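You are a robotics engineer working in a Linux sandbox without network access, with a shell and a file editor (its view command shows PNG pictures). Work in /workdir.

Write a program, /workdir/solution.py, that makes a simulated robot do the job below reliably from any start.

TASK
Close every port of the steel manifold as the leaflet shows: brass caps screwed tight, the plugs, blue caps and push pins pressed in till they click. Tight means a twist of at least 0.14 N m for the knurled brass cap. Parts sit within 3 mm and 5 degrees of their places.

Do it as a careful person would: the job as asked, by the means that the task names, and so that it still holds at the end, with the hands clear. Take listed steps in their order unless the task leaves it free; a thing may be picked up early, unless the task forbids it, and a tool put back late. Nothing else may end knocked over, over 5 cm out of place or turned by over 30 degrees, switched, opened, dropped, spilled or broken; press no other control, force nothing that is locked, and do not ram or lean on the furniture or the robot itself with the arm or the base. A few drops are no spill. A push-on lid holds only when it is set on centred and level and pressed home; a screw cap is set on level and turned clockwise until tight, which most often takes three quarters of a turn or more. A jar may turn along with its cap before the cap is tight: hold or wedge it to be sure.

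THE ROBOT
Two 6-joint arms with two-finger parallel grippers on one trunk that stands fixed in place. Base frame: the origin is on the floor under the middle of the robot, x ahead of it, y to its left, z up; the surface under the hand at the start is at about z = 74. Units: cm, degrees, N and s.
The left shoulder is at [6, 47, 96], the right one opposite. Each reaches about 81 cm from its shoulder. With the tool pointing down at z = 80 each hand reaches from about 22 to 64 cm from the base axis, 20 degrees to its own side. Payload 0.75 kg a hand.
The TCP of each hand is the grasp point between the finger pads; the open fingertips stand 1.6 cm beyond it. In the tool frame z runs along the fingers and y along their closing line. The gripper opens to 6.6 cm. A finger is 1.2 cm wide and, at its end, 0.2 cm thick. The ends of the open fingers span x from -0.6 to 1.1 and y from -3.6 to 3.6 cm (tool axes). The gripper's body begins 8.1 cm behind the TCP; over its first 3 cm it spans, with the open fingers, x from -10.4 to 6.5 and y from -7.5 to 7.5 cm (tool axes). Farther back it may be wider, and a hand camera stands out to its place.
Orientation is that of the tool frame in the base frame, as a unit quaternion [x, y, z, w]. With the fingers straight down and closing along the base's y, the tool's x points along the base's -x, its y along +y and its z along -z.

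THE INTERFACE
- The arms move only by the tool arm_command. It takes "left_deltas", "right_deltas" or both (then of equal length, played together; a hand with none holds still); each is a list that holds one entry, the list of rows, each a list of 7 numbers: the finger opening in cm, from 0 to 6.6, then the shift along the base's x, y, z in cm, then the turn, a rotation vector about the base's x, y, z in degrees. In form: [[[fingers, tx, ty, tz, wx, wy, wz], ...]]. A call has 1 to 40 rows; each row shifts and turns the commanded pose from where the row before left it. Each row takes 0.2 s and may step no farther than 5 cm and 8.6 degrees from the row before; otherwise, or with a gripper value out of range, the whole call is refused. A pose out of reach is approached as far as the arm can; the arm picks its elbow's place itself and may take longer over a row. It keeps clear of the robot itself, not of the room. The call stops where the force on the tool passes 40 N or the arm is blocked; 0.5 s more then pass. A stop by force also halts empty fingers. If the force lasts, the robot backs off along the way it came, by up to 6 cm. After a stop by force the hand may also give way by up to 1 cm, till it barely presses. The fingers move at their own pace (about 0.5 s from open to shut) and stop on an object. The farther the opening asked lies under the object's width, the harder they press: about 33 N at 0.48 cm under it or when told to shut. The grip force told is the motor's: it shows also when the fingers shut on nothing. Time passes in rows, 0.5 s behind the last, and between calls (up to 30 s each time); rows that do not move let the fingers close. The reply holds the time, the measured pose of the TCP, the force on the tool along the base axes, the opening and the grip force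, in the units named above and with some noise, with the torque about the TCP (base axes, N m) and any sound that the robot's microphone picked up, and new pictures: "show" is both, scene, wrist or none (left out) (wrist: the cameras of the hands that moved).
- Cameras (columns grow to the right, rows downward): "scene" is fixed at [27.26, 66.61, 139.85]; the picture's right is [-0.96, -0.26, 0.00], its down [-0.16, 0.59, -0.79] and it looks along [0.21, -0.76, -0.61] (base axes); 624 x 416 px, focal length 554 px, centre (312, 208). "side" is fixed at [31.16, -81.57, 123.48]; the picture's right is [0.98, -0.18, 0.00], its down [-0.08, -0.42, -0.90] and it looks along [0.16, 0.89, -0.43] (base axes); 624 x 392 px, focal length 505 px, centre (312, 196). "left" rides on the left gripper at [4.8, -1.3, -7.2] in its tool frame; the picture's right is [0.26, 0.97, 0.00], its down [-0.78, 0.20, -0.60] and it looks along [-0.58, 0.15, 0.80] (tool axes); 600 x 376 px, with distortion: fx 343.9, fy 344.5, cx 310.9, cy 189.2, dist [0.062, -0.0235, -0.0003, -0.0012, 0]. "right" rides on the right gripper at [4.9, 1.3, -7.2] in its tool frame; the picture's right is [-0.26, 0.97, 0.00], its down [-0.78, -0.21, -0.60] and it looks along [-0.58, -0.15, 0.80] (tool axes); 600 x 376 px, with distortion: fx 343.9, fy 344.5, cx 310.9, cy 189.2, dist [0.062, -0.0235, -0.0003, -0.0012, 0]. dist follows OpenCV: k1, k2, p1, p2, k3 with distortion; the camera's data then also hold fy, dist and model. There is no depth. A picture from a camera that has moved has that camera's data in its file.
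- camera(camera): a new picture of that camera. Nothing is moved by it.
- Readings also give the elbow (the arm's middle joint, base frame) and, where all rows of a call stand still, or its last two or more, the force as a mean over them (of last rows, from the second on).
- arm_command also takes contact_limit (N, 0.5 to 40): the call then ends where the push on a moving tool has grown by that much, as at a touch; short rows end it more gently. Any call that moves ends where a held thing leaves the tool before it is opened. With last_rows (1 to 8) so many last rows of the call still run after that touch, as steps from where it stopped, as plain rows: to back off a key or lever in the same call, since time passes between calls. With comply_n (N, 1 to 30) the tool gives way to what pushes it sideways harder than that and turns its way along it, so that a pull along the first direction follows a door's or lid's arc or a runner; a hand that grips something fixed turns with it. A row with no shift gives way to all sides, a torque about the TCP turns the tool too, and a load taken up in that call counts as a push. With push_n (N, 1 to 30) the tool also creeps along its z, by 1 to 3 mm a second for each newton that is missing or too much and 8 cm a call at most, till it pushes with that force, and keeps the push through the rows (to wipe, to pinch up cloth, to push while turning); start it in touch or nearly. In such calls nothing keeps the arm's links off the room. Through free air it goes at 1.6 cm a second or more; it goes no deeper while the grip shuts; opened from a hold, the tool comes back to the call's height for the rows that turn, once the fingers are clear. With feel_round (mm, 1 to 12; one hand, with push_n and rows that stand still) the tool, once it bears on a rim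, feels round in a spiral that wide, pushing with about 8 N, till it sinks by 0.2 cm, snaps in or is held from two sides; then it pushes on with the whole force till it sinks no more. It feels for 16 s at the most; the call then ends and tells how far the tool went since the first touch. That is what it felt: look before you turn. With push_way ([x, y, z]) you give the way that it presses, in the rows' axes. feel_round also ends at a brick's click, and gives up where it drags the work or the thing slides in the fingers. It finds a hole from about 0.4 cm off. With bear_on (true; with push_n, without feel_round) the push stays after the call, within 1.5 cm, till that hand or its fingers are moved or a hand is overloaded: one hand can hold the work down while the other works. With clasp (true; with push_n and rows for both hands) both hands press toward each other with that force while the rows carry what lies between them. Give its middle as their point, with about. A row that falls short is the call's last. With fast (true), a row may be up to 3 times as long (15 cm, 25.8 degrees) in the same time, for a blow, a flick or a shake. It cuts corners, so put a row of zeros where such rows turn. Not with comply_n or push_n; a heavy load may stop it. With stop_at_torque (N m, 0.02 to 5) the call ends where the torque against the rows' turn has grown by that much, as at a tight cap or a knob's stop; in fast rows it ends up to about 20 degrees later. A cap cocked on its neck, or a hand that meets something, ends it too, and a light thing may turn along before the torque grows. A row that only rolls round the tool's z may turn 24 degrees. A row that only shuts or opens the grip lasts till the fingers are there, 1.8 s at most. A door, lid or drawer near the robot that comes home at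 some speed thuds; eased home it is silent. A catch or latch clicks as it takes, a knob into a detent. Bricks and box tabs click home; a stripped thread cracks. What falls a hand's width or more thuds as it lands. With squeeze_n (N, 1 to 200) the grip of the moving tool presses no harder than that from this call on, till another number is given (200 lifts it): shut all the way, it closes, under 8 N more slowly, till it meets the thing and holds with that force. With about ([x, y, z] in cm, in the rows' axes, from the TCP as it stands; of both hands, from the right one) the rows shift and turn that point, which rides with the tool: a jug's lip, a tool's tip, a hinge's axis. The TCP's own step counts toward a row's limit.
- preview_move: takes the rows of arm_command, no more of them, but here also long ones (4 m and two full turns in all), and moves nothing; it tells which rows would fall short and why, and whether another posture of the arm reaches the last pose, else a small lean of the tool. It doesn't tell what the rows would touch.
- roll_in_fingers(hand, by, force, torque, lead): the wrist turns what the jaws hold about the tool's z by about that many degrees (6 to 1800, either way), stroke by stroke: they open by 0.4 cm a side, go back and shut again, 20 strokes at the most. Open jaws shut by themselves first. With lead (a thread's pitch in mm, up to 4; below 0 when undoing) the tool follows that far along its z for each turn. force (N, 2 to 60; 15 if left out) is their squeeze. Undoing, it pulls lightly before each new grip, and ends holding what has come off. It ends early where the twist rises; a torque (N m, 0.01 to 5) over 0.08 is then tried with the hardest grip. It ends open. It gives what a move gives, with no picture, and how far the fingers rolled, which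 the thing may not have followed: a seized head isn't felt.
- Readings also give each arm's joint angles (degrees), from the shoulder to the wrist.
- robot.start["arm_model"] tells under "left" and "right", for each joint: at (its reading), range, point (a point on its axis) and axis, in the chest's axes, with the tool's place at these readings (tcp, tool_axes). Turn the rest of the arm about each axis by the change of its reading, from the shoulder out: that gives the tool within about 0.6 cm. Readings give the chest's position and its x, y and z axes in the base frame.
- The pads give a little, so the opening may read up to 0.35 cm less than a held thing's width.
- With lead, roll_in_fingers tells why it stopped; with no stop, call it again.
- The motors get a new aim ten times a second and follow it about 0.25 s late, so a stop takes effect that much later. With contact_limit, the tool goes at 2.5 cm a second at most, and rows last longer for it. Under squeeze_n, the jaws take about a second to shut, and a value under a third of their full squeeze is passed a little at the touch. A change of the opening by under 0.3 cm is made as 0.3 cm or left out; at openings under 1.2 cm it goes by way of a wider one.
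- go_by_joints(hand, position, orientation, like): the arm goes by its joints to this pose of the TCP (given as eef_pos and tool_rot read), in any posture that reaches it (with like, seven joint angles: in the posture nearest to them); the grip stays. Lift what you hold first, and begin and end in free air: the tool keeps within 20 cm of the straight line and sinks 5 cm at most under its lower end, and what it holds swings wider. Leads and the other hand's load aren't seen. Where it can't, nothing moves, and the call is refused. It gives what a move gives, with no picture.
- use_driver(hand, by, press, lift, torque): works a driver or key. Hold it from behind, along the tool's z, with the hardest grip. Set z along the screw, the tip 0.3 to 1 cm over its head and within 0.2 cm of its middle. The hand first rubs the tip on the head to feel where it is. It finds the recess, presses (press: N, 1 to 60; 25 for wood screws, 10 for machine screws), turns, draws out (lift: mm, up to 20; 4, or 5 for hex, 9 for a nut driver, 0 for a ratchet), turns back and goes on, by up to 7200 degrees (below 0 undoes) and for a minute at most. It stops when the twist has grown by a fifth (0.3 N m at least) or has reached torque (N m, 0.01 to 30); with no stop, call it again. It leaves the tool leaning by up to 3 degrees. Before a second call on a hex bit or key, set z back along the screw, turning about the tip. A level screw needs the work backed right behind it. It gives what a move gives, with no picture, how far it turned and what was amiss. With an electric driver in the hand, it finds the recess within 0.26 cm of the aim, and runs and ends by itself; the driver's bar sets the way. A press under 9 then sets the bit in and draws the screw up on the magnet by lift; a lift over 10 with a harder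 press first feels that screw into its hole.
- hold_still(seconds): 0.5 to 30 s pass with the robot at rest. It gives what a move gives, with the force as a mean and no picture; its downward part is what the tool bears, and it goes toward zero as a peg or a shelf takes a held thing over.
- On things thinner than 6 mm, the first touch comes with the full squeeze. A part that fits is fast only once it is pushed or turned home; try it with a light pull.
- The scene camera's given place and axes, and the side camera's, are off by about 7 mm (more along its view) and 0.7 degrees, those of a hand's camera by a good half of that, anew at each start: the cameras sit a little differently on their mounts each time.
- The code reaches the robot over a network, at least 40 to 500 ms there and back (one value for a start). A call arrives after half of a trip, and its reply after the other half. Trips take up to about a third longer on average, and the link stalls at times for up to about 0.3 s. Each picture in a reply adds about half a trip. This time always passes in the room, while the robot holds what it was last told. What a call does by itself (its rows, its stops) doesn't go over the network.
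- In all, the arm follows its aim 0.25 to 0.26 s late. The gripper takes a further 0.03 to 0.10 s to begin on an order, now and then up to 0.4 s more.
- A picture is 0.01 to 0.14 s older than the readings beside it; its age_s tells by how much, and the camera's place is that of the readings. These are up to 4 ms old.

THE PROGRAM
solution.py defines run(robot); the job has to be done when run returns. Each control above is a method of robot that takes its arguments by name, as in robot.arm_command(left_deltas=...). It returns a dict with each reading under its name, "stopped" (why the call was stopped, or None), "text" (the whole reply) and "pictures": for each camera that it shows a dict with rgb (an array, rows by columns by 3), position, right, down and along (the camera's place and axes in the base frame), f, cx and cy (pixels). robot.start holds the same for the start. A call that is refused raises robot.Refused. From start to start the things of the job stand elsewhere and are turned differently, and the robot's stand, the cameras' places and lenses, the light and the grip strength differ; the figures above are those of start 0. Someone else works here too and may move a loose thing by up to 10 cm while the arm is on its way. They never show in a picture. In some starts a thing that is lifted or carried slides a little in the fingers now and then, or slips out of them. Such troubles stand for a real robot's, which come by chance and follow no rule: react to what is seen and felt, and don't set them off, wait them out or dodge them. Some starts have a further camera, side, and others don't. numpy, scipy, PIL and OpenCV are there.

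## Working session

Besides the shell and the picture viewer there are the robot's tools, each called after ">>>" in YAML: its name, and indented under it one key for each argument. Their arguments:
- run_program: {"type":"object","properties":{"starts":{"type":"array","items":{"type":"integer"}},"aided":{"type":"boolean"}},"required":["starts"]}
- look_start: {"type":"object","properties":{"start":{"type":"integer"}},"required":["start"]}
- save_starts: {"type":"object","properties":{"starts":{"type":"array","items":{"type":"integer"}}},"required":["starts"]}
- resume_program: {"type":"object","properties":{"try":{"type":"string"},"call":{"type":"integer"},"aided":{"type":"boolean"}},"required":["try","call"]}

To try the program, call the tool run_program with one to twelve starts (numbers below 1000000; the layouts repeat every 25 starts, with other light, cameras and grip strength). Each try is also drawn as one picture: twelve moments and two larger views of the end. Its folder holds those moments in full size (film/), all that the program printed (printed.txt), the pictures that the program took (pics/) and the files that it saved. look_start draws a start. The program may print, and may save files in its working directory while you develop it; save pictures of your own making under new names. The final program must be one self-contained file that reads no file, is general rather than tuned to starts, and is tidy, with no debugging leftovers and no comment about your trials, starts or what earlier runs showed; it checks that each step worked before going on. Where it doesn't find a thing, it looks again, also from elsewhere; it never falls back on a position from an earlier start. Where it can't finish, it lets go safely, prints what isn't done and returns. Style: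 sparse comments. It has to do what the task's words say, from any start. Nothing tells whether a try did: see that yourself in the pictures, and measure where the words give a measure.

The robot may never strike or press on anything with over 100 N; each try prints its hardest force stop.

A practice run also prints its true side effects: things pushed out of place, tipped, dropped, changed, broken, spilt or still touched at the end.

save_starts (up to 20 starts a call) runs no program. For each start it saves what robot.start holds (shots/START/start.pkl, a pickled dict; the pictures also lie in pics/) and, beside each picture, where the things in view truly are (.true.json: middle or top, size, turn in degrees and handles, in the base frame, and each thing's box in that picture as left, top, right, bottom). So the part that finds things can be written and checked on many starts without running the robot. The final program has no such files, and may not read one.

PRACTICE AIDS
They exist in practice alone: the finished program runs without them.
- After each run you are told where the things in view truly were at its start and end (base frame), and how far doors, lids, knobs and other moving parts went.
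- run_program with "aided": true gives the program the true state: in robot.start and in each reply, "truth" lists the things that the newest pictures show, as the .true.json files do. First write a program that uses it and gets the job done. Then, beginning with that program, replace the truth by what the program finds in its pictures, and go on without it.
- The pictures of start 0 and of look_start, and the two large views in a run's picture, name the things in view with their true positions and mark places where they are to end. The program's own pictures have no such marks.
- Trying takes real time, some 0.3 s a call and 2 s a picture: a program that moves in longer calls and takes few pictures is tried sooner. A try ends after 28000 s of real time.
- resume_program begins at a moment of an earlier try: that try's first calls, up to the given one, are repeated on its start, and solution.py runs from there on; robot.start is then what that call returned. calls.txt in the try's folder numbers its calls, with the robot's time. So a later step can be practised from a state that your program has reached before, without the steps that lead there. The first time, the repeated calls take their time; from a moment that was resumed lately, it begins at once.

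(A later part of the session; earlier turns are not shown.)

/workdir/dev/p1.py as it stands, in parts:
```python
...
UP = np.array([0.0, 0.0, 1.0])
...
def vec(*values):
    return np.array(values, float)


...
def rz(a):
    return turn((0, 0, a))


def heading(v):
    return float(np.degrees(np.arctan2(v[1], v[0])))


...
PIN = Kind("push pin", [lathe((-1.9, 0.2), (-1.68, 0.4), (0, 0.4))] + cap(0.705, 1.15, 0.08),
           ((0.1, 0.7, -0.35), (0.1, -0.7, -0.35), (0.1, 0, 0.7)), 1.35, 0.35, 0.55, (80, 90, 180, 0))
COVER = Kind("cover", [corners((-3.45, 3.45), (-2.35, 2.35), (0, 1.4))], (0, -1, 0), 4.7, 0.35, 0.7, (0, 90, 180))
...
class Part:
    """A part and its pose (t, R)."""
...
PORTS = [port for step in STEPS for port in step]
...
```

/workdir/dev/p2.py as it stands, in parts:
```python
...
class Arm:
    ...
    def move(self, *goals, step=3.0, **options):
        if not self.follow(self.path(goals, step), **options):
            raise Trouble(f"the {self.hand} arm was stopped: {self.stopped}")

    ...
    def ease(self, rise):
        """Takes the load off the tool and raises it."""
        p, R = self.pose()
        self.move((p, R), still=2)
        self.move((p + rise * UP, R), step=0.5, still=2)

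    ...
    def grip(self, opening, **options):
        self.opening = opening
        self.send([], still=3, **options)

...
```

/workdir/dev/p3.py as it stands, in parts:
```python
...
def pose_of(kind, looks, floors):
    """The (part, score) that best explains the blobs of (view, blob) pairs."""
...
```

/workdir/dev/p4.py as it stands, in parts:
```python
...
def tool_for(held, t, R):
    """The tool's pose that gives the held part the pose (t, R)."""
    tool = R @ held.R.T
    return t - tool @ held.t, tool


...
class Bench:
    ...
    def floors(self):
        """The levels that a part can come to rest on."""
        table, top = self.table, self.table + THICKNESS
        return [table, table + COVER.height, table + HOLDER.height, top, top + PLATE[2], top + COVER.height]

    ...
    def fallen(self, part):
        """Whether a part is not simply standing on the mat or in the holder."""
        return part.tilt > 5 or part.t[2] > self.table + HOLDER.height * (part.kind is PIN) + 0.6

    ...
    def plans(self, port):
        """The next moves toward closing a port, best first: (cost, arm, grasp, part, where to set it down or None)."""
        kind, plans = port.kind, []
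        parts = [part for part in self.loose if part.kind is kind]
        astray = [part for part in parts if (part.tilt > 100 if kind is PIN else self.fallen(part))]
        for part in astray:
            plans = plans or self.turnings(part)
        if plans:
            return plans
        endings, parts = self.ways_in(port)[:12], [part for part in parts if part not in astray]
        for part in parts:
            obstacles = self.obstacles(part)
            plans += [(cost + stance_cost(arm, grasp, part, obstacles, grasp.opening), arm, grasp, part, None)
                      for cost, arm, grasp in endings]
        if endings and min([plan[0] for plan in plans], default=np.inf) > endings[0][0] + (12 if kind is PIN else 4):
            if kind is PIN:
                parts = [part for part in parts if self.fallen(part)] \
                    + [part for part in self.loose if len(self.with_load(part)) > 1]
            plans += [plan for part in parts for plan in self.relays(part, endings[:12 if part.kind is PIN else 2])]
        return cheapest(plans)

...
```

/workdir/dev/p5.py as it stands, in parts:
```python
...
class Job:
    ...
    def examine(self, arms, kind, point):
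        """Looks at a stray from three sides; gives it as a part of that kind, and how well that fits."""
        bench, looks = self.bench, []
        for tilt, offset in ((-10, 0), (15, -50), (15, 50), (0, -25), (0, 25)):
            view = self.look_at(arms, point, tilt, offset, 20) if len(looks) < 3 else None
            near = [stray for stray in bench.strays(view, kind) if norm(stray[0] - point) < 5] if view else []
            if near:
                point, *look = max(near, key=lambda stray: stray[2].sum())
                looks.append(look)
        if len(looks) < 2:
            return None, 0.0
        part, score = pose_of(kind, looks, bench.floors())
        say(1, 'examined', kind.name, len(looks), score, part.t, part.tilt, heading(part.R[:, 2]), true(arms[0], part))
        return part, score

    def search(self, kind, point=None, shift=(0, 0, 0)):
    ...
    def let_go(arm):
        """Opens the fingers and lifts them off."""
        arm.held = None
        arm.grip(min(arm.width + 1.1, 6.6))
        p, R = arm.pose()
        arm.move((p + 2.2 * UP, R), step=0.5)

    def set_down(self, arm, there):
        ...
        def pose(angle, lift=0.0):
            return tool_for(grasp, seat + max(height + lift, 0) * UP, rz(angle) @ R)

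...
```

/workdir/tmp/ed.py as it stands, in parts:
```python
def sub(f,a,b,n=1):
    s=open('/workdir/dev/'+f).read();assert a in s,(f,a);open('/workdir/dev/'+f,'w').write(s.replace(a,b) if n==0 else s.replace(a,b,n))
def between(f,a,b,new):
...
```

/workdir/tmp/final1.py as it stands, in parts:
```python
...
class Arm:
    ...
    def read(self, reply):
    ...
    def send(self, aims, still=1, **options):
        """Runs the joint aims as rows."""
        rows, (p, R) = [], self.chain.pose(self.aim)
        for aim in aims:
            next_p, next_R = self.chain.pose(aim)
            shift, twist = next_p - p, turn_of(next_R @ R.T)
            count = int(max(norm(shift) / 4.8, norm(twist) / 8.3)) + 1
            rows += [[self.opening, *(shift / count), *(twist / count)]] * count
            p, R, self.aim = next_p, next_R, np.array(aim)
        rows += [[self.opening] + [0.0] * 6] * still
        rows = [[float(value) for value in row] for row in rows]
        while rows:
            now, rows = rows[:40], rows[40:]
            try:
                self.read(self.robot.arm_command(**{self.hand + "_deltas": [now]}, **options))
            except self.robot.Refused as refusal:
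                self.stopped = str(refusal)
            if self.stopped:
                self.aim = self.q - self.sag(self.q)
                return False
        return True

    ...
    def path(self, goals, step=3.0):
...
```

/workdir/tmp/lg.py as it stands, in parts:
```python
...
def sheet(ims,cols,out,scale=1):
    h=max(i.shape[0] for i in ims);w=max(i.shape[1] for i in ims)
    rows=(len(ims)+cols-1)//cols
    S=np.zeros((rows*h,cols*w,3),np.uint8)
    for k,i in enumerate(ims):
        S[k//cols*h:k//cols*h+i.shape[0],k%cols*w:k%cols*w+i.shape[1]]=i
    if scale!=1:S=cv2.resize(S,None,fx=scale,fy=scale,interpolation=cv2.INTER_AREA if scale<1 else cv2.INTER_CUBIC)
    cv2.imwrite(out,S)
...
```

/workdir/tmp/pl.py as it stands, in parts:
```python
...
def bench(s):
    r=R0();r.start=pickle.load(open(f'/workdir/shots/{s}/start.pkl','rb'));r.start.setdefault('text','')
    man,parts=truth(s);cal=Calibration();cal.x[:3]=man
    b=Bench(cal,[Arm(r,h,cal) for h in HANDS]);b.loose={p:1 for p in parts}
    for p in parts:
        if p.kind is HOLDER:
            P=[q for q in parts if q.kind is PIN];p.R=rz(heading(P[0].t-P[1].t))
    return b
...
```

```bash
cd /workdir; cat > tmp/sh.py <<'E'
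import sys,glob,cv2,numpy as np
sys.path.insert(0,'/workdir/tmp')
from lg import sheet
d=sys.argv[1];cols=int(sys.argv[2]);sc=float(sys.argv[3]);ims=[]
fs=sorted(glob.glob(f'/workdir/runs/{d}/pics/*.png'))
for a in sys.argv[4:]:
    lo,hi=map(int,(a.split('-')*2)[:2])
    for f in fs:
        n=int(f.split('/')[-1].split('_')[0])
        if lo<=n<=hi:
            im=np.ascontiguousarray(cv2.imread(f)[::-1,::-1]);cv2.putText(im,f.split('/')[-1],(4,16),0,.55,(0,0,255),2);ims.append(im)
sheet(ims,cols,'/workdir/tmp/a.png',sc)
E
ls runs/039_start1016/pics | grep png | tr '\n' ' ' | tail -c 900; echo; python3 tmp/sh.py 039_start1023 3 0.7 844-867; cp tmp/a.png tmp/b.png; python3 tmp/sh.py 039_start1016 3 0.8 440-483; cat dev/hook.py; cat tmp/sd
```

```text
55_right.png 058_right.png 060_right.png 063_right.png 067_left.png 071_left.png 073_left.png 076_left.png 078_left.png 083_left.png 088_left.png 090_left.png 092_left.png 095_left.png 238_left.png 241_left.png 244_left.png 246_left.png 249_left.png 251_left.png 255_left.png 259_left.png 261_left.png 263_left.png 271_left.png 274_right.png 277_right.png 280_right.png 282_right.png 284_right.png 288_right.png 292_right.png 294_right.png 296_right.png 299_right.png 307_right.png 309_right.png 440_right.png 444_left.png 447_left.png 449_left.png 451_left.png 453_left.png 458_left.png 462_left.png 464_left.png 466_left.png 468_left.png 478_left.png 480_left.png 481_left.png 483_left.png 489_left.png 491_left.png 493_left.png 497_left.png 499_left.png 501_left.png 503_left.png 507_left.png 510_left.png 513_left.png 515_left.png 519_left.png 521_left.png 523_left.png 525_left.png 529_left.png 


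# ---- dev only
import pickle, traceback, time
np.set_printoptions(precision=2, suppress=True, linewidth=200)
LOG = []; LAST = globals().get('LAST', 12)
TAG = ['']
NOTES = []
class Spy:
    def __init__(s, robot):
        s._r = robot; s.start = robot.start; s.Refused = robot.Refused
    def __getattr__(s, name):
        def call(**kw):
            r = getattr(s._r, name)(**kw)
            k = dict(r)
            if k.get('pictures'):
                k['pictures'] = {c: dict(p, rgb=cv2.imencode('.png', p['rgb'])[1]) for c, p in k['pictures'].items()}
            LOG.append((name, TAG[0], kw, k, None)); return r
        return call
SAID = []; SHOWN = []
def say(level, *a):
    line = f'[{len(LOG)}] ' + ' '.join(str(np.round(x, 2)) if isinstance(x, (float, np.floating)) else str(x) for x in a)
    SAID.append(line)
    if level == 0: SHOWN.append(line[:70 if a[0] != 'EXC' else 700])
NAMES = {BRASS: 'knurled brass cap', BLUE: 'thread cap', RED: 'large port plug', YELLOW: 'small port plug', PIN: 'push pin', COVER: 'valve face cover', HOLDER: 'push pin holder'}
def true(arm, part):
    T = arm.reply.get('truth') or []
    if isinstance(T, dict): T = T.get('things', [])
    T = [t for t in T if t['name'] == NAMES[part.kind]]
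    if not T: return ''
    mt, M = arm.calibration.manifold(); true_t = vec(55.7, 1 if mt[1] > -4 else -9, 78.5)
    mine = lambda t: mt + M @ (vec(*t['centre']) - true_t)
    t = min(T, key=lambda t: norm(mine(t) - part.t))
    d = mine(t) - part.t - part.R @ vec(0, 0, part.kind.height / 2 - (part.kind is PIN) * .94)
    return f"TRUE-me {d} z{t['foot_top_z']} yaw {t['yaw']} tilt {t['tilt']}"

main = globals().get('main', run)
def run(robot):
    t0 = time.process_time()
    try: main(Spy(robot))
    except Trouble as t: SHOWN.append(f'FAILED {t}')
    except Exception: print(traceback.format_exc()[-900:])
    finally:
        pickle.dump((dict(robot.start), LOG, NOTES), open('log.pkl', 'wb'))
        open('said.txt', 'w').write('\n'.join(SAID) + '\n')
        print('\n'.join(SHOWN[-LAST:]))
        print('calls', len(LOG), 'cpu', round(time.process_time() - t0))
try: SOURCE = open(__file__).read()
except Exception: SOURCE = ''
#!/bin/bash
# tmp/sd RUN[_start] lo hi [grep]
r=${1%%_*}; s=${1#*_}; [ "$s" = "$1" ] && s='*'
awk -v lo=$2 -v hi=$3 '{n=substr($1,2)+0; if(n>=lo&&n<=hi)print}' /workdir/runs/$(printf %03d $r)_start$s/said.txt | grep -E "${4:-.}" | sed -E 's/ +/ /g; s/\[ /[/g; s/ \]/]/g; s/; the commanded.*//' | cut -c1-${W:-190}
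```

View /workdir/tmp/b.png

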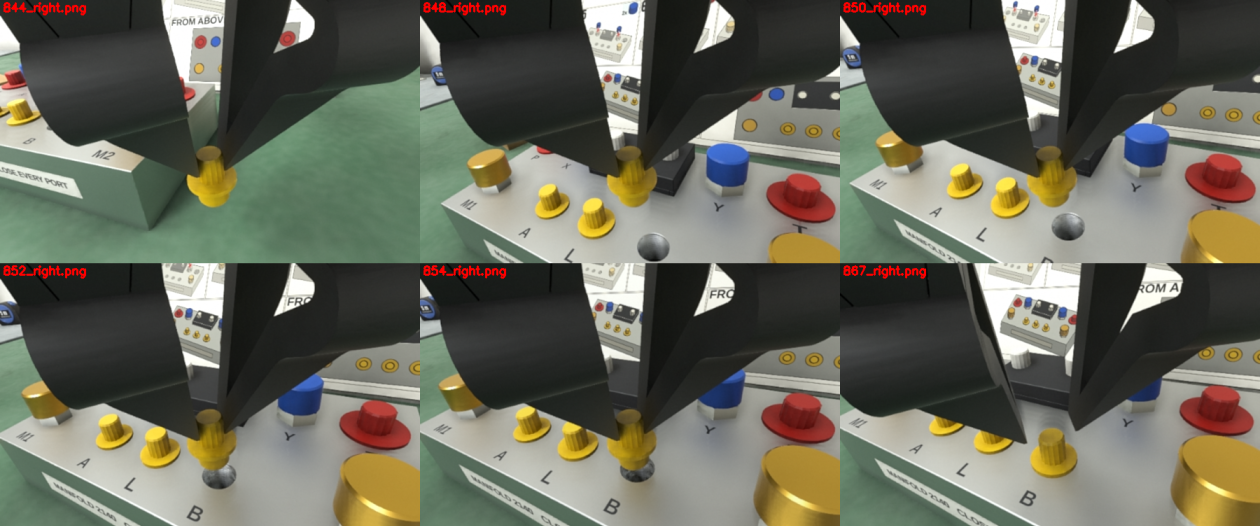

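View /workdir/tmp/a.png

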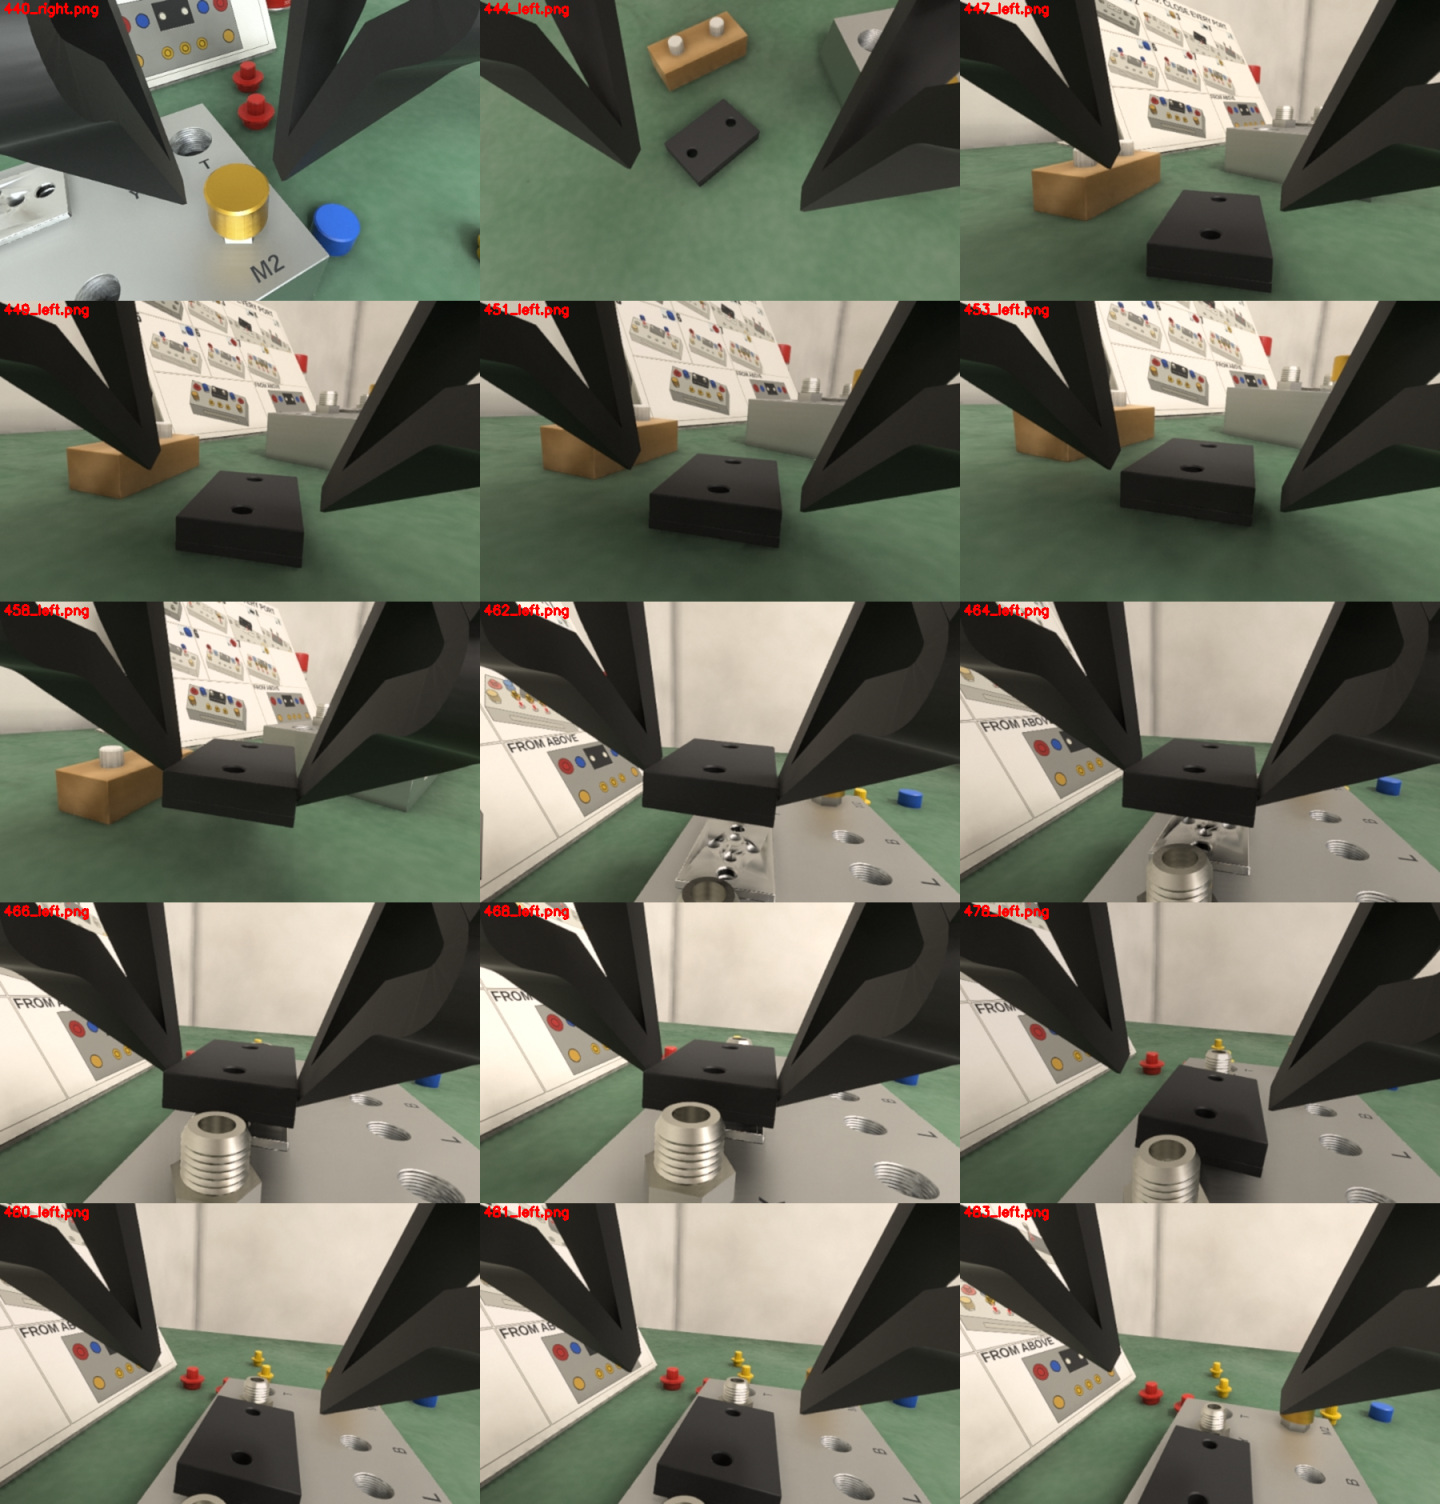

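```bash
cd /workdir; python3 tmp/sh.py 039_start1016 4 0.6 489-529; sed -n 385,417p runs/039_start1016/calls.txt | tr '\n' ';' | sed 's/arm_command//g'; cat tmp/rp.py | head -60
```

```text
385 774.3 s ;386 775.6 s ;387 777.0 s ;388 778.8 s ;389 779.6 s ;390 784.2 s ;391 789.1 s ;392 792.5 s ;393 793.3 s ;394 801.9 s ;395 803.5 s ;396 804.3 s ;397 806.0 s ;398 806.8 s ;399 808.3 s ;400 809.1 s ;401 810.5 s ;402 811.3 s ;403 812.8 s ;404 814.2 s ;405 816.3 s ;406 817.1 s ;407 818.4 s ;408 822.7 s ;409 823.9 s ;410 824.7 s ;411 826.3 s ;412 827.1 s ;413 828.6 s ;414 829.5 s ;415 830.8 s ;416 831.6 s ;417 833.0 s ;"""python3 tmp/rp.py RUN [from to cols scale]: replays solution.py on a log and draws the fits made between two calls."""
import sys; sys.path.insert(0,'/workdir/tmp')
from lg import *
import lg,os
st,L,N=load(sys.argv[1])
lo,hi=(int(sys.argv[2]),int(sys.argv[3])) if len(sys.argv)>3 else (0,-1)
G={'__name__':'sol'};exec(compile(open(os.environ.get('SOL','/workdir/solution.py')).read(),'solution.py','exec'),G)
class End(BaseException):pass
class Fake:
    class Refused(Exception):pass
    def __init__(s):s.start=st;s.i=0
    def __getattr__(s,name):
        def call(**kw):
            if s.i>=len(L) or 0<hi<=s.i:raise End
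            n,tag,k,r,_=L[s.i];s.i+=1
            if n!=name or set(k)!=set(kw):print('DIVERGED at',s.i,n,name,set(k)^set(kw));raise End
            r=dict(r)
            if r.get('pictures'):r['pictures']={c:dict(p,rgb=cv2.imdecode(p['rgb'],1)) for c,p in r['pictures'].items()}
            return r
        return call
F=Fake();ims=[]
Fit=G['Fit'];init=Fit.__init__
def spy(self,view,image,outline,place,cov,reaches,start=None,*a,**k):
    init(self,view,image,outline,place,cov,reaches,start,*a,**k)
    if lo<=F.i<=hi:
        im=cv2.resize(view.rgb.astype(np.uint8)[:,:,::-1],None,fx=2,fy=2,interpolation=cv2.INTER_CUBIC);U=[]
        for x,col in((np.zeros(len(self.x)) if start is None else start,(255,128,0)),(self.x,(255,0,255))):
            P=outline(x)[0];t,R=place(x);P=t+P@R.T
            for u,s in zip(view.pixels(P),view.sees(P)):
                if s:cv2.circle(im,tuple(np.rint(u*2+.5).astype(int).tolist()),1+(x is self.x),col,-1);U.append(u)
        if os.environ.get('CROP') and U:
            c=(np.mean(U,0)*2).astype(int);r=int(os.environ['CROP']);im=np.pad(im,((r,r),(r,r),(0,0)))[c[1]:c[1]+2*r,c[0]:c[0]+2*r]
        im=np.ascontiguousarray(im[::-1,::-1]);cv2.putText(im,f'{F.i} h{self.hits} s{self.share:.2f}',(4,30),0,1,(0,0,255),2);ims.append(im)
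Fit.__init__=spy
try:G['main'](G['Spy'](F))
except End:pass
except Exception:
    import traceback;traceback.print_exc()
if ims:sheet(ims[-int(os.environ.get('LAST',24)):],int(sys.argv[4]),'/workdir/tmp/a.png',float(sys.argv[5]))
```

View /workdir/tmp/a.png

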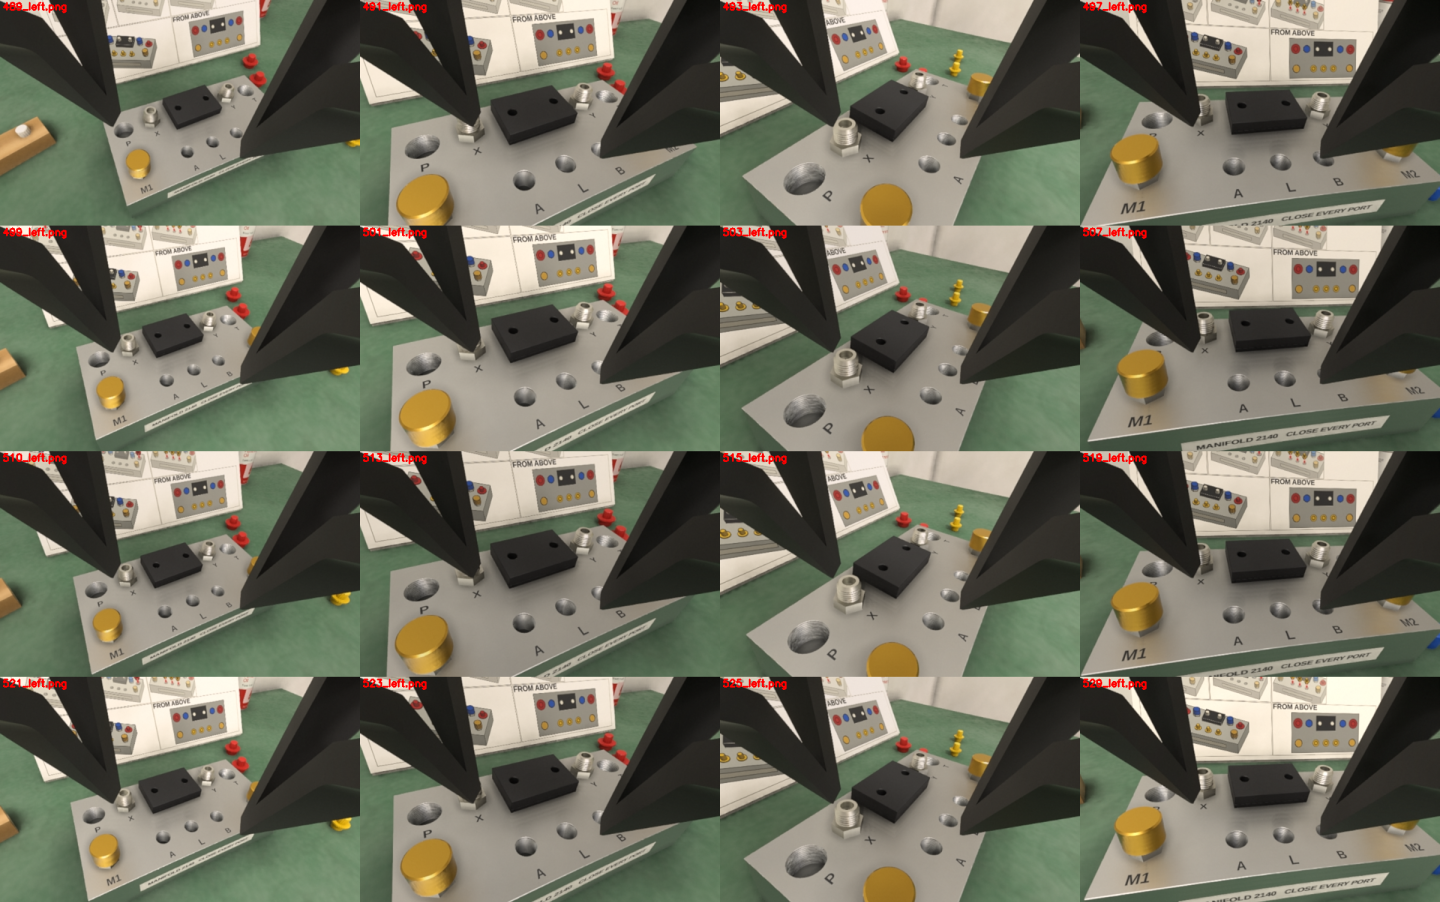

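```bash
cd /workdir; python3 - <<'E'
import glob,re
for f in sorted(glob.glob('runs/03[2-9]_start*/said.txt')):
    L=open(f).read().splitlines()
    for i,l in enumerate(L):
        if 'SEATED valve face' in l:
            j=i
            while j>0 and 'entry' not in L[j]: j-=1
            k=i
            while k>0 and 'PLAN' not in L[k]: k-=1
            s=lambda t:re.sub(r'\s+',' ',t).replace('[ ','[').replace(' ]',']')
            g=lambda t:re.findall(r'\[[^\]]*\]',s(t))[-1]
            pr=[x for x in L[j:i] if 'press' in x]
            print(f.split('/')[1][1:],' '.join(s(L[k]).split()[4:7]),'entry',g(L[j]),'press',g(pr[-1]) if pr else '', s(l).split('face')[1][:40])
E
```

```text
32_start219 left 40.51 0.12 entry [-0.1 -0.03 0.34] press [-0.01 -0.03 -0.04]  98 0.96 [-0.05 -0.03 0.04] TRUE-me [0.0
32_start220 left 36.58 0.12 entry [0.03 0.07 0.41] press [-0.04 -0. -0.01]  94 0.93 [-0.07 -0.02 0.] TRUE-me [0.07 
32_start221 left 40.51 0.12 entry [0.03 0.02 0.39] press [-0.01 0.02 -0.05]  94 0.94 [0.03 0. 0.02] TRUE-me [0.07 -0
32_start222 left 40.51 0.12 entry [-0.02 -0.1 0.35] press [-0.06 0.05 -0.04]  93 0.93 [-0.07 0.01 0.02] TRUE-me [-0.0
34_start225 left 40.51 0.12 entry [0.06 -0.08 0.37] press [-0.01 0.05 0.16]  91 0.9 [-0.07 -0.08 0.01] TRUE-me [0.07
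34_start227 left 44.44 0.12 entry [0.14 -0.04 0.56] press [-0.02 -0.01 0.04]  84 0.93 [-0.07 -0.02 0.02] TRUE-me [-0.
34_start233 left 44.44 0.12 entry [0.02 0.01 0.38] press [-0.02 0.02 0.02]  69 0.81 [-0.03 0. 0.] TRUE-me [0.03 -0.
34_start236 left 40.51 0.12 entry [0.09 0.02 0.37] press [0.01 -0.02 0.09]  83 0.89 [-0.06 -0.02 0.04] TRUE-me [0.0
34_start243 left 40.51 0.12 entry [0. 0.04 0.41] press [0.02 -0.08 0.04]  63 0.89 [0.01 -0.07 0.03] TRUE-me [-0.0
34_start244 left 40.51 0.12 entry [-0.1 -0.09 0.46] press [0. -0. 0.03]  97 0.96 [-0.01 0.03 0.02] TRUE-me [0.01
34_start247 left 40.51 0.12 entry [-0.09 -0.16 0.42] press [0.02 -0.07 0.04]  88 0.86 [0. -0.06 0.03] TRUE-me [-0. 0.
34_start260 right 36.0 0.0 entry [-0.06 0.13 0.39] press [0.02 0.02 0.04]  90 0.94 [0.02 0.02 0.02] TRUE-me [-0.02
35_start285 right 36.0 0.0 entry [-0.07 0.13 0.36] press [0.01 -0.01 -0.05]  82 0.86 [-0.06 0.04 0.02] TRUE-me [0.06
36_start231 left 44.44 0.12 entry [-0.08 0.05 0.35] press [0.04 -0.04 0.05]  68 0.74 [0. -0.05 0.05] TRUE-me [-0. 0.
36_start239 left 44.44 0.12 entry [-0.03 0. 0.3] press [-0.01 -0.04 0.04]  82 0.88 [0.01 -0.08 0.03] TRUE-me [-0.0
36_start269 left 40.51 0.12 entry [-0.01 0.1 0.38] press [0.05 -0.1 0.07]  85 0.9 [0.03 -0.08 0.03] TRUE-me [-0.03
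36_start310 right 32.0 0.0 entry [-0.02 0.06 0.35] press [-0.02 -0. -0.02]  84 0.85 [-0.07 -0.02 -0.] TRUE-me [0.07
```

```bash
cd /workdir; cat > solution.py <<'E'
def run(robot):
    print({k: v for k, v in robot.start.items() if k.startswith('left_') and 'elbow' not in k})
    r = robot.camera(camera="left")
    T = r.get('truth') or []
    if isinstance(T, dict): T = T.get('things', [])
    for t in T:
        if 'cover' in t['name']: print({k: v for k, v in t.items() if k != 'box'})
E
```

```text
(no output)
```

>>> resume_program:
  try: "039_start1016"
  call: 417
  aided: true

```text
start 1016: the program ran to its end; ended at 833 s after 1 calls; force stops 0; side effects: mf cover is still touched; picture: runs/040_start1016/film.png
truly, at the start (base frame, cm): valve face cover middle [54.1, 25.3, 74.7], turned -59.0 degrees; large port plug middle [68.2, -18.4, 75.3], turned -110.0 degrees; large port plug middle [62.9, -16.0, 75.3], turned -81.0 degrees; small port plug middle [46.5, -20.2, 75.3], turned -107.0 degrees; small port plug middle [59.4, -23.7, 75.3], turned -116.0 degrees; small port plug middle [61.5, -31.8, 75.3], turned -91.0 degrees; thread cap middle [51.5, -14.0, 74.8], turned -88.0 degrees; thread cap middle [39.7, -24.2, 74.8], turned -105.0 degrees; knurled brass cap middle [45.7, 8.0, 74.9], turned -75.0 degrees; knurled brass cap middle [43.7, 23.6, 74.9], turned -71.0 degrees; push pin middle [63.3, 27.0, 76.2], turned -70.0 degrees; push pin middle [64.9, 22.9, 76.2], turned -70.0 degrees; steel manifold middle [55.7, 1.0, 77.3], turned -90.0 degrees; push pin holder middle [64.1, 25.0, 75.3], turned -70.0 degrees
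truly, at the end (base frame, cm): valve face cover middle [58.8, 0.9, 79.9], turned -90.0 degrees; large port plug middle [68.2, -18.4, 75.3], turned -110.0 degrees; large port plug middle [62.9, -16.0, 75.3], turned -81.0 degrees; small port plug middle [46.5, -20.2, 75.3], turned -107.0 degrees; small port plug middle [59.4, -23.7, 75.3], turned -116.0 degrees; small port plug middle [61.5, -31.8, 75.3], turned -91.0 degrees; thread cap middle [51.5, -14.0, 74.8], turned -88.0 degrees; thread cap middle [39.7, -24.2, 74.8], turned -105.0 degrees; knurled brass cap middle [52.5, -8.6, 80.2], turned -93.0 degrees; knurled brass cap middle [52.5, 10.6, 80.2], turned -32.0 degrees; push pin middle [63.3, 27.0, 76.2], turned -70.0 degrees; push pin middle [64.9, 22.9, 76.2], turned -70.0 degrees; steel manifold middle [55.7, 1.0, 77.3], turned -90.0 degrees; push pin holder middle [64.1, 25.0, 75.3], turned -70.0 degrees; leaflet middle [82.6, -4.2, 87.3], turned -89.0 degrees
{'left_eef_pos': [58.14, 3.34, 80.77], 'left_tool_rot': [0.704, 0.633, -0.18, 0.268], 'left_wrist_force': [-16.9, 12.3, 2.3], 'left_mean force': [-17.59, 11.58, 1.9], 'left_torque': [-0.08, -0.07, -0.01], 'left_grip_width': 4.67, 'left_gripper_force': 30.2, 'left_joint angles': [32.1, 67.5, 0.0, 32.9, 33.3, 58.0, -76.7]}
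{'name': 'valve face cover', 'centre': [58.8, 0.9, 79.9], 'size': [6.9, 4.7, 1.4], 'yaw': -90.0, 'tilt': 0, 'foot_top_z': [79.2, 80.6]}
```

>>> resume_program:
  try: "039_start1016"
  call: 421
  aided: true

```text
start 1016: the program ran to its end; ended at 839 s after 1 calls; force stops 0; side effects: mf cover is still touched; picture: runs/041_start1016/film.png
truly, at the start (base frame, cm): valve face cover middle [54.1, 25.3, 74.7], turned -59.0 degrees; large port plug middle [68.2, -18.4, 75.3], turned -110.0 degrees; large port plug middle [62.9, -16.0, 75.3], turned -81.0 degrees; small port plug middle [46.5, -20.2, 75.3], turned -107.0 degrees; small port plug middle [59.4, -23.7, 75.3], turned -116.0 degrees; small port plug middle [61.5, -31.8, 75.3], turned -91.0 degrees; thread cap middle [51.5, -14.0, 74.8], turned -88.0 degrees; thread cap middle [39.7, -24.2, 74.8], turned -105.0 degrees; knurled brass cap middle [45.7, 8.0, 74.9], turned -75.0 degrees; knurled brass cap middle [43.7, 23.6, 74.9], turned -71.0 degrees; push pin middle [63.3, 27.0, 76.2], turned -70.0 degrees; push pin middle [64.9, 22.9, 76.2], turned -70.0 degrees; steel manifold middle [55.7, 1.0, 77.3], turned -90.0 degrees; push pin holder middle [64.1, 25.0, 75.3], turned -70.0 degrees
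truly, at the end (base frame, cm): valve face cover middle [58.7, 1.0, 79.2], turned -90.0 degrees; large port plug middle [68.2, -18.4, 75.3], turned -110.0 degrees; large port plug middle [62.9, -16.0, 75.3], turned -81.0 degrees; small port plug middle [46.5, -20.2, 75.3], turned -107.0 degrees; small port plug middle [59.4, -23.7, 75.3], turned -116.0 degrees; small port plug middle [61.5, -31.8, 75.3], turned -91.0 degrees; thread cap middle [51.5, -14.0, 74.8], turned -88.0 degrees; thread cap middle [39.7, -24.2, 74.8], turned -105.0 degrees; knurled brass cap middle [52.5, -8.6, 80.2], turned -93.0 degrees; knurled brass cap middle [52.5, 10.6, 80.2], turned -32.0 degrees; push pin middle [63.3, 27.0, 76.2], turned -70.0 degrees; push pin middle [64.9, 22.9, 76.2], turned -70.0 degrees; steel manifold middle [55.7, 1.0, 77.3], turned -90.0 degrees; push pin holder middle [64.1, 25.0, 75.3], turned -70.0 degrees; leaflet middle [82.6, -4.2, 87.3], turned -89.0 degrees
{'left_eef_pos': [58.02, 3.45, 80.1], 'left_tool_rot': [0.702, 0.634, -0.181, 0.269], 'left_wrist_force': [6.2, -2.6, 10.1], 'left_mean force': [3.43, -2.01, 9.53], 'left_torque': [0.12, 0.42, -0.03], 'left_grip_width': 4.67, 'left_gripper_force': 30.3, 'left_joint angles': [32.0, 67.3, 0.0, 34.7, 34.1, 56.7, -77.6]}
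{'name': 'valve face cover', 'centre': [58.7, 1.0, 79.2], 'size': [6.9, 4.7, 1.4], 'yaw': -90.0, 'tilt': 0, 'foot_top_z': [78.5, 80.0]}
```

>>> resume_program:
  try: "039_start1016"
  call: 423
  aided: true

```text
start 1016: the program ran to its end; ended at 841 s after 1 calls; force stops 0; side effects: mf cover is still touched; picture: runs/042_start1016/film.png
truly, at the start (base frame, cm): valve face cover middle [54.1, 25.3, 74.7], turned -59.0 degrees; large port plug middle [68.2, -18.4, 75.3], turned -110.0 degrees; large port plug middle [62.9, -16.0, 75.3], turned -81.0 degrees; small port plug middle [46.5, -20.2, 75.3], turned -107.0 degrees; small port plug middle [59.4, -23.7, 75.3], turned -116.0 degrees; small port plug middle [61.5, -31.8, 75.3], turned -91.0 degrees; thread cap middle [51.5, -14.0, 74.8], turned -88.0 degrees; thread cap middle [39.7, -24.2, 74.8], turned -105.0 degrees; knurled brass cap middle [45.7, 8.0, 74.9], turned -75.0 degrees; knurled brass cap middle [43.7, 23.6, 74.9], turned -71.0 degrees; push pin middle [63.3, 27.0, 76.2], turned -70.0 degrees; push pin middle [64.9, 22.9, 76.2], turned -70.0 degrees; steel manifold middle [55.7, 1.0, 77.3], turned -90.0 degrees; push pin holder middle [64.1, 25.0, 75.3], turned -70.0 degrees
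truly, at the end (base frame, cm): valve face cover middle [58.7, 1.0, 79.3], turned -89.0 degrees; large port plug middle [68.2, -18.4, 75.3], turned -110.0 degrees; large port plug middle [62.9, -16.0, 75.3], turned -81.0 degrees; small port plug middle [46.5, -20.2, 75.3], turned -107.0 degrees; small port plug middle [59.4, -23.7, 75.3], turned -116.0 degrees; small port plug middle [61.5, -31.8, 75.3], turned -91.0 degrees; thread cap middle [51.5, -14.0, 74.8], turned -88.0 degrees; thread cap middle [39.7, -24.2, 74.8], turned -105.0 degrees; knurled brass cap middle [52.5, -8.6, 80.2], turned -93.0 degrees; knurled brass cap middle [52.5, 10.6, 80.2], turned -32.0 degrees; push pin middle [63.3, 27.0, 76.2], turned -70.0 degrees; push pin middle [64.9, 22.9, 76.2], turned -70.0 degrees; steel manifold middle [55.7, 1.0, 77.3], turned -90.0 degrees; push pin holder middle [64.1, 25.0, 75.3], turned -70.0 degrees; leaflet middle [82.6, -4.2, 87.3], turned -89.0 degrees
{'left_eef_pos': [58.0, 3.42, 80.1], 'left_tool_rot': [0.701, 0.634, -0.181, 0.27], 'left_wrist_force': [3.3, 0.5, 4.0], 'left_mean force': [-2.56, 2.75, 4.38], 'left_torque': [0.06, 0.17, -0.17], 'left_grip_width': 4.67, 'left_gripper_force': 30.2, 'left_joint angles': [32.0, 67.0, 0.0, 35.3, 34.2, 56.2, -77.7]}
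{'name': 'valve face cover', 'centre': [58.7, 1.0, 79.3], 'size': [6.9, 4.7, 1.4], 'yaw': -89.0, 'tilt': 1, 'foot_top_z': [78.5, 80.0]}
```

>>> resume_program:
  try: "039_start1016"
  call: 424
  aided: true

```text
start 1016: the program ran to its end; ended at 842 s after 1 calls; force stops 0; side effects: none; picture: runs/043_start1016/film.png
truly, at the start (base frame, cm): valve face cover middle [54.1, 25.3, 74.7], turned -59.0 degrees; large port plug middle [68.2, -18.4, 75.3], turned -110.0 degrees; large port plug middle [62.9, -16.0, 75.3], turned -81.0 degrees; small port plug middle [46.5, -20.2, 75.3], turned -107.0 degrees; small port plug middle [59.4, -23.7, 75.3], turned -116.0 degrees; small port plug middle [61.5, -31.8, 75.3], turned -91.0 degrees; thread cap middle [51.5, -14.0, 74.8], turned -88.0 degrees; thread cap middle [39.7, -24.2, 74.8], turned -105.0 degrees; knurled brass cap middle [45.7, 8.0, 74.9], turned -75.0 degrees; knurled brass cap middle [43.7, 23.6, 74.9], turned -71.0 degrees; push pin middle [63.3, 27.0, 76.2], turned -70.0 degrees; push pin middle [64.9, 22.9, 76.2], turned -70.0 degrees; steel manifold middle [55.7, 1.0, 77.3], turned -90.0 degrees; push pin holder middle [64.1, 25.0, 75.3], turned -70.0 degrees
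truly, at the end (base frame, cm): valve face cover middle [58.4, 1.0, 79.4], turned -88.0 degrees; large port plug middle [68.2, -18.4, 75.3], turned -110.0 degrees; large port plug middle [62.9, -16.0, 75.3], turned -81.0 degrees; small port plug middle [46.5, -20.2, 75.3], turned -107.0 degrees; small port plug middle [59.4, -23.7, 75.3], turned -116.0 degrees; small port plug middle [61.5, -31.8, 75.3], turned -91.0 degrees; thread cap middle [51.5, -14.0, 74.8], turned -88.0 degrees; thread cap middle [39.7, -24.2, 74.8], turned -105.0 degrees; knurled brass cap middle [52.5, -8.6, 80.2], turned -93.0 degrees; knurled brass cap middle [52.5, 10.6, 80.2], turned -32.0 degrees; push pin middle [63.3, 27.0, 76.2], turned -70.0 degrees; push pin middle [64.9, 22.9, 76.2], turned -70.0 degrees; steel manifold middle [55.7, 1.0, 77.3], turned -90.0 degrees; push pin holder middle [64.1, 25.0, 75.3], turned -70.0 degrees; leaflet middle [82.6, -4.2, 87.3], turned -89.0 degrees
{'left_eef_pos': [58.04, 3.49, 80.01], 'left_tool_rot': [0.702, 0.635, -0.178, 0.269], 'left_wrist_force': [-2.3, 3.1, 2.1], 'left_mean force': [0.23, 0.53, 1.9], 'left_torque': [-0.08, -0.04, 0.0], 'left_grip_width': 5.77, 'left_gripper_force': 0.1, 'left_joint angles': [32.0, 67.0, 0.0, 35.3, 33.9, 56.1, -77.7]}
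{'name': 'valve face cover', 'centre': [58.4, 1.0, 79.4], 'size': [6.9, 4.7, 1.4], 'yaw': -88.0, 'tilt': 5, 'foot_top_z': [78.5, 80.3]}
```

```bash
cd /workdir; cat > solution.py <<'E'
def show(robot, r, tag):
    c = robot.camera(camera="left")
    T = c.get('truth') or []
    if isinstance(T, dict): T = T.get('things', [])
    t = [t for t in T if 'cover' in t['name']][0]
    print(tag, r['t'], r['left_eef_pos'], r['left_grip_width'], r['left_gripper_force'], r['left_wrist_force'], t['centre'], t['yaw'], t['tilt'])
def run(robot):
    for f in (15, 7, 3, 1):
        r = robot.arm_command(left_deltas=[[[0.0] + [0.0] * 6] * 4], squeeze_n=f); show(robot, r, f)
    r = robot.arm_command(left_deltas=[[[5.77] + [0.0] * 6] * 3]); show(robot, r, 'open')
E
```

```text
(no output)
```

>>> resume_program:
  try: "039_start1016"
  call: 423
  aided: true

```text
start 1016: the program ran to its end; ended at 849 s after 10 calls; force stops 0; side effects: none; picture: runs/044_start1016/film.png
truly, at the start (base frame, cm): valve face cover middle [54.1, 25.3, 74.7], turned -59.0 degrees; large port plug middle [68.2, -18.4, 75.3], turned -110.0 degrees; large port plug middle [62.9, -16.0, 75.3], turned -81.0 degrees; small port plug middle [46.5, -20.2, 75.3], turned -107.0 degrees; small port plug middle [59.4, -23.7, 75.3], turned -116.0 degrees; small port plug middle [61.5, -31.8, 75.3], turned -91.0 degrees; thread cap middle [51.5, -14.0, 74.8], turned -88.0 degrees; thread cap middle [39.7, -24.2, 74.8], turned -105.0 degrees; knurled brass cap middle [45.7, 8.0, 74.9], turned -75.0 degrees; knurled brass cap middle [43.7, 23.6, 74.9], turned -71.0 degrees; push pin middle [63.3, 27.0, 76.2], turned -70.0 degrees; push pin middle [64.9, 22.9, 76.2], turned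 -70.0 degrees; steel manifold middle [55.7, 1.0, 77.3], turned -90.0 degrees; push pin holder middle [64.1, 25.0, 75.3], turned -70.0 degrees
truly, at the end (base frame, cm): valve face cover middle [58.7, 0.9, 79.2], turned -89.0 degrees; large port plug middle [68.2, -18.4, 75.3], turned -110.0 degrees; large port plug middle [62.9, -16.0, 75.3], turned -81.0 degrees; small port plug middle [46.5, -20.2, 75.3], turned -107.0 degrees; small port plug middle [59.4, -23.7, 75.3], turned -116.0 degrees; small port plug middle [61.5, -31.8, 75.3], turned -91.0 degrees; thread cap middle [51.5, -14.0, 74.8], turned -88.0 degrees; thread cap middle [39.7, -24.2, 74.8], turned -105.0 degrees; knurled brass cap middle [52.5, -8.6, 80.2], turned -93.0 degrees; knurled brass cap middle [52.5, 10.6, 80.2], turned -32.0 degrees; push pin middle [63.3, 27.0, 76.2], turned -70.0 degrees; push pin middle [64.9, 22.9, 76.2], turned -70.0 degrees; steel manifold middle [55.7, 1.0, 77.3], turned -90.0 degrees; push pin holder middle [64.1, 25.0, 75.3], turned -70.0 degrees; leaflet middle [82.6, -4.2, 87.3], turned -89.0 degrees
15 842.2 [58.0, 3.42, 80.11] 4.71 16.6 [6.1, -3.1, 4.6] [58.7, 1.0, 79.3] -89.0 1
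7 843.8 [57.99, 3.4, 80.11] 4.76 7.7 [7.3, -3.6, 4.0] [58.7, 1.0, 79.3] -89.0 1
3 845.4 [57.99, 3.39, 80.11] 4.76 3.3 [-0.8, 2.1, 3.8] [58.7, 1.0, 79.2] -89.0 0
1 847.0 [57.99, 3.39, 80.1] 4.78 3.4 [-1.3, 1.5, 4.1] [58.7, 0.9, 79.2] -89.0 0
open 848.6 [58.01, 3.44, 80.05] 5.77 0.2 [-1.7, 1.9, 2.7] [58.7, 0.9, 79.2] -89.0 0
```

```bash
cd /workdir; cp -r dev dev_039; cat tmp/ed.py; cd tmp; python3 - <<'E'
import re
def sub(f,a,b):
    p='/workdir/dev/'+f;s=open(p).read();assert s.count(a)==1,(f,a,s.count(a));open(p,'w').write(s.replace(a,b))
sub('p5.py','''        """Opens the fingers and lifts them off."""
        arm.held = None
        arm.grip(min(arm.width + 1.1, 6.6))
        p, R = arm.pose()
        arm.move((p + 2.2 * UP, R), step=0.5)
''','''        """Slackens the grip, lest the pads flick the part away, then opens the fingers and lifts them off."""
        arm.held = None
        for squeeze in (10, 3):
            arm.grip(0.0, squeeze_n=squeeze)
        arm.grip(min(arm.width + 1.1, 6.6))
        p, R = arm.pose()
        arm.move((p + 2.2 * UP, R), step=0.5, squeeze_n=200)
''')
sub('p5.py','''        part, score = pose_of(kind, looks, bench.floors())
''','''        part, score = pose_of(kind, looks, bench.floors())
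        if kind is COVER and part.tilt < 10:
            part = Part(kind, part.middle - kind.waist * UP, rz(heading(part.R[:, 0])))
''')
sub('p4.py','''        astray = [part for part in parts if (part.tilt > 100 if kind is PIN else self.fallen(part))]
''','''        astray = [part for part in parts if {PIN: part.tilt > 100, COVER: part.tilt > 5}.get(kind, self.fallen(part))]
''')
E
cd ..; cat > dev/x8.py <<'E'

CROOKED = [3]
BRASS_PORTS = STEPS[0]
STEPS = STEPS[1:3]
PORTS_ALL = PORTS
ATTEMPTS = 30; LAST = 8
_fm = Job.find_manifold
def find_manifold(self):
    _fm(self); self.bench.closed += BRASS_PORTS
Job.find_manifold = find_manifold
_enter = Job.enter
def enter(self, arm, port, R):
    _enter(self, arm, port, R)
    if port.kind is COVER and CROOKED[0]:
        CROOKED[0] -= 1
        rng = np.random.default_rng(int(abs(arm.q).sum() * 1000))
        off = rz(rng.uniform(0, 360)) @ vec(rng.uniform(0.45, 0.8), 0, 0); yaw = rng.uniform(-4, 4)
        seat = self.bench.seat(port).t
        arm.ease(0.9)
        arm.move(tool_for(arm.held, seat + off + 0.9 * UP, rz(yaw) @ R), still=2)
        arm.move(tool_for(arm.held, seat + off + 0.4 * UP, rz(yaw) @ R), still=2)
        say(0, 'crooked', off, yaw)
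Job.enter = enter
Job.leftovers = lambda self: [p.name for s in STEPS for p in s if p not in self.bench.closed] + self.bench.doubts
E
dev/mk p1.py p2.py p3.py p4.py p5.py x8.py; python3 -m py_compile solution.py
```

```text
def sub(f,a,b,n=1):
    s=open('/workdir/dev/'+f).read();assert a in s,(f,a);open('/workdir/dev/'+f,'w').write(s.replace(a,b) if n==0 else s.replace(a,b,n))
def between(f,a,b,new):
    s=open('/workdir/dev/'+f).read();i=s.index(a);j=s.index(b,i) if b else len(s);open('/workdir/dev/'+f,'w').write(s[:i]+new+s[j:])
```

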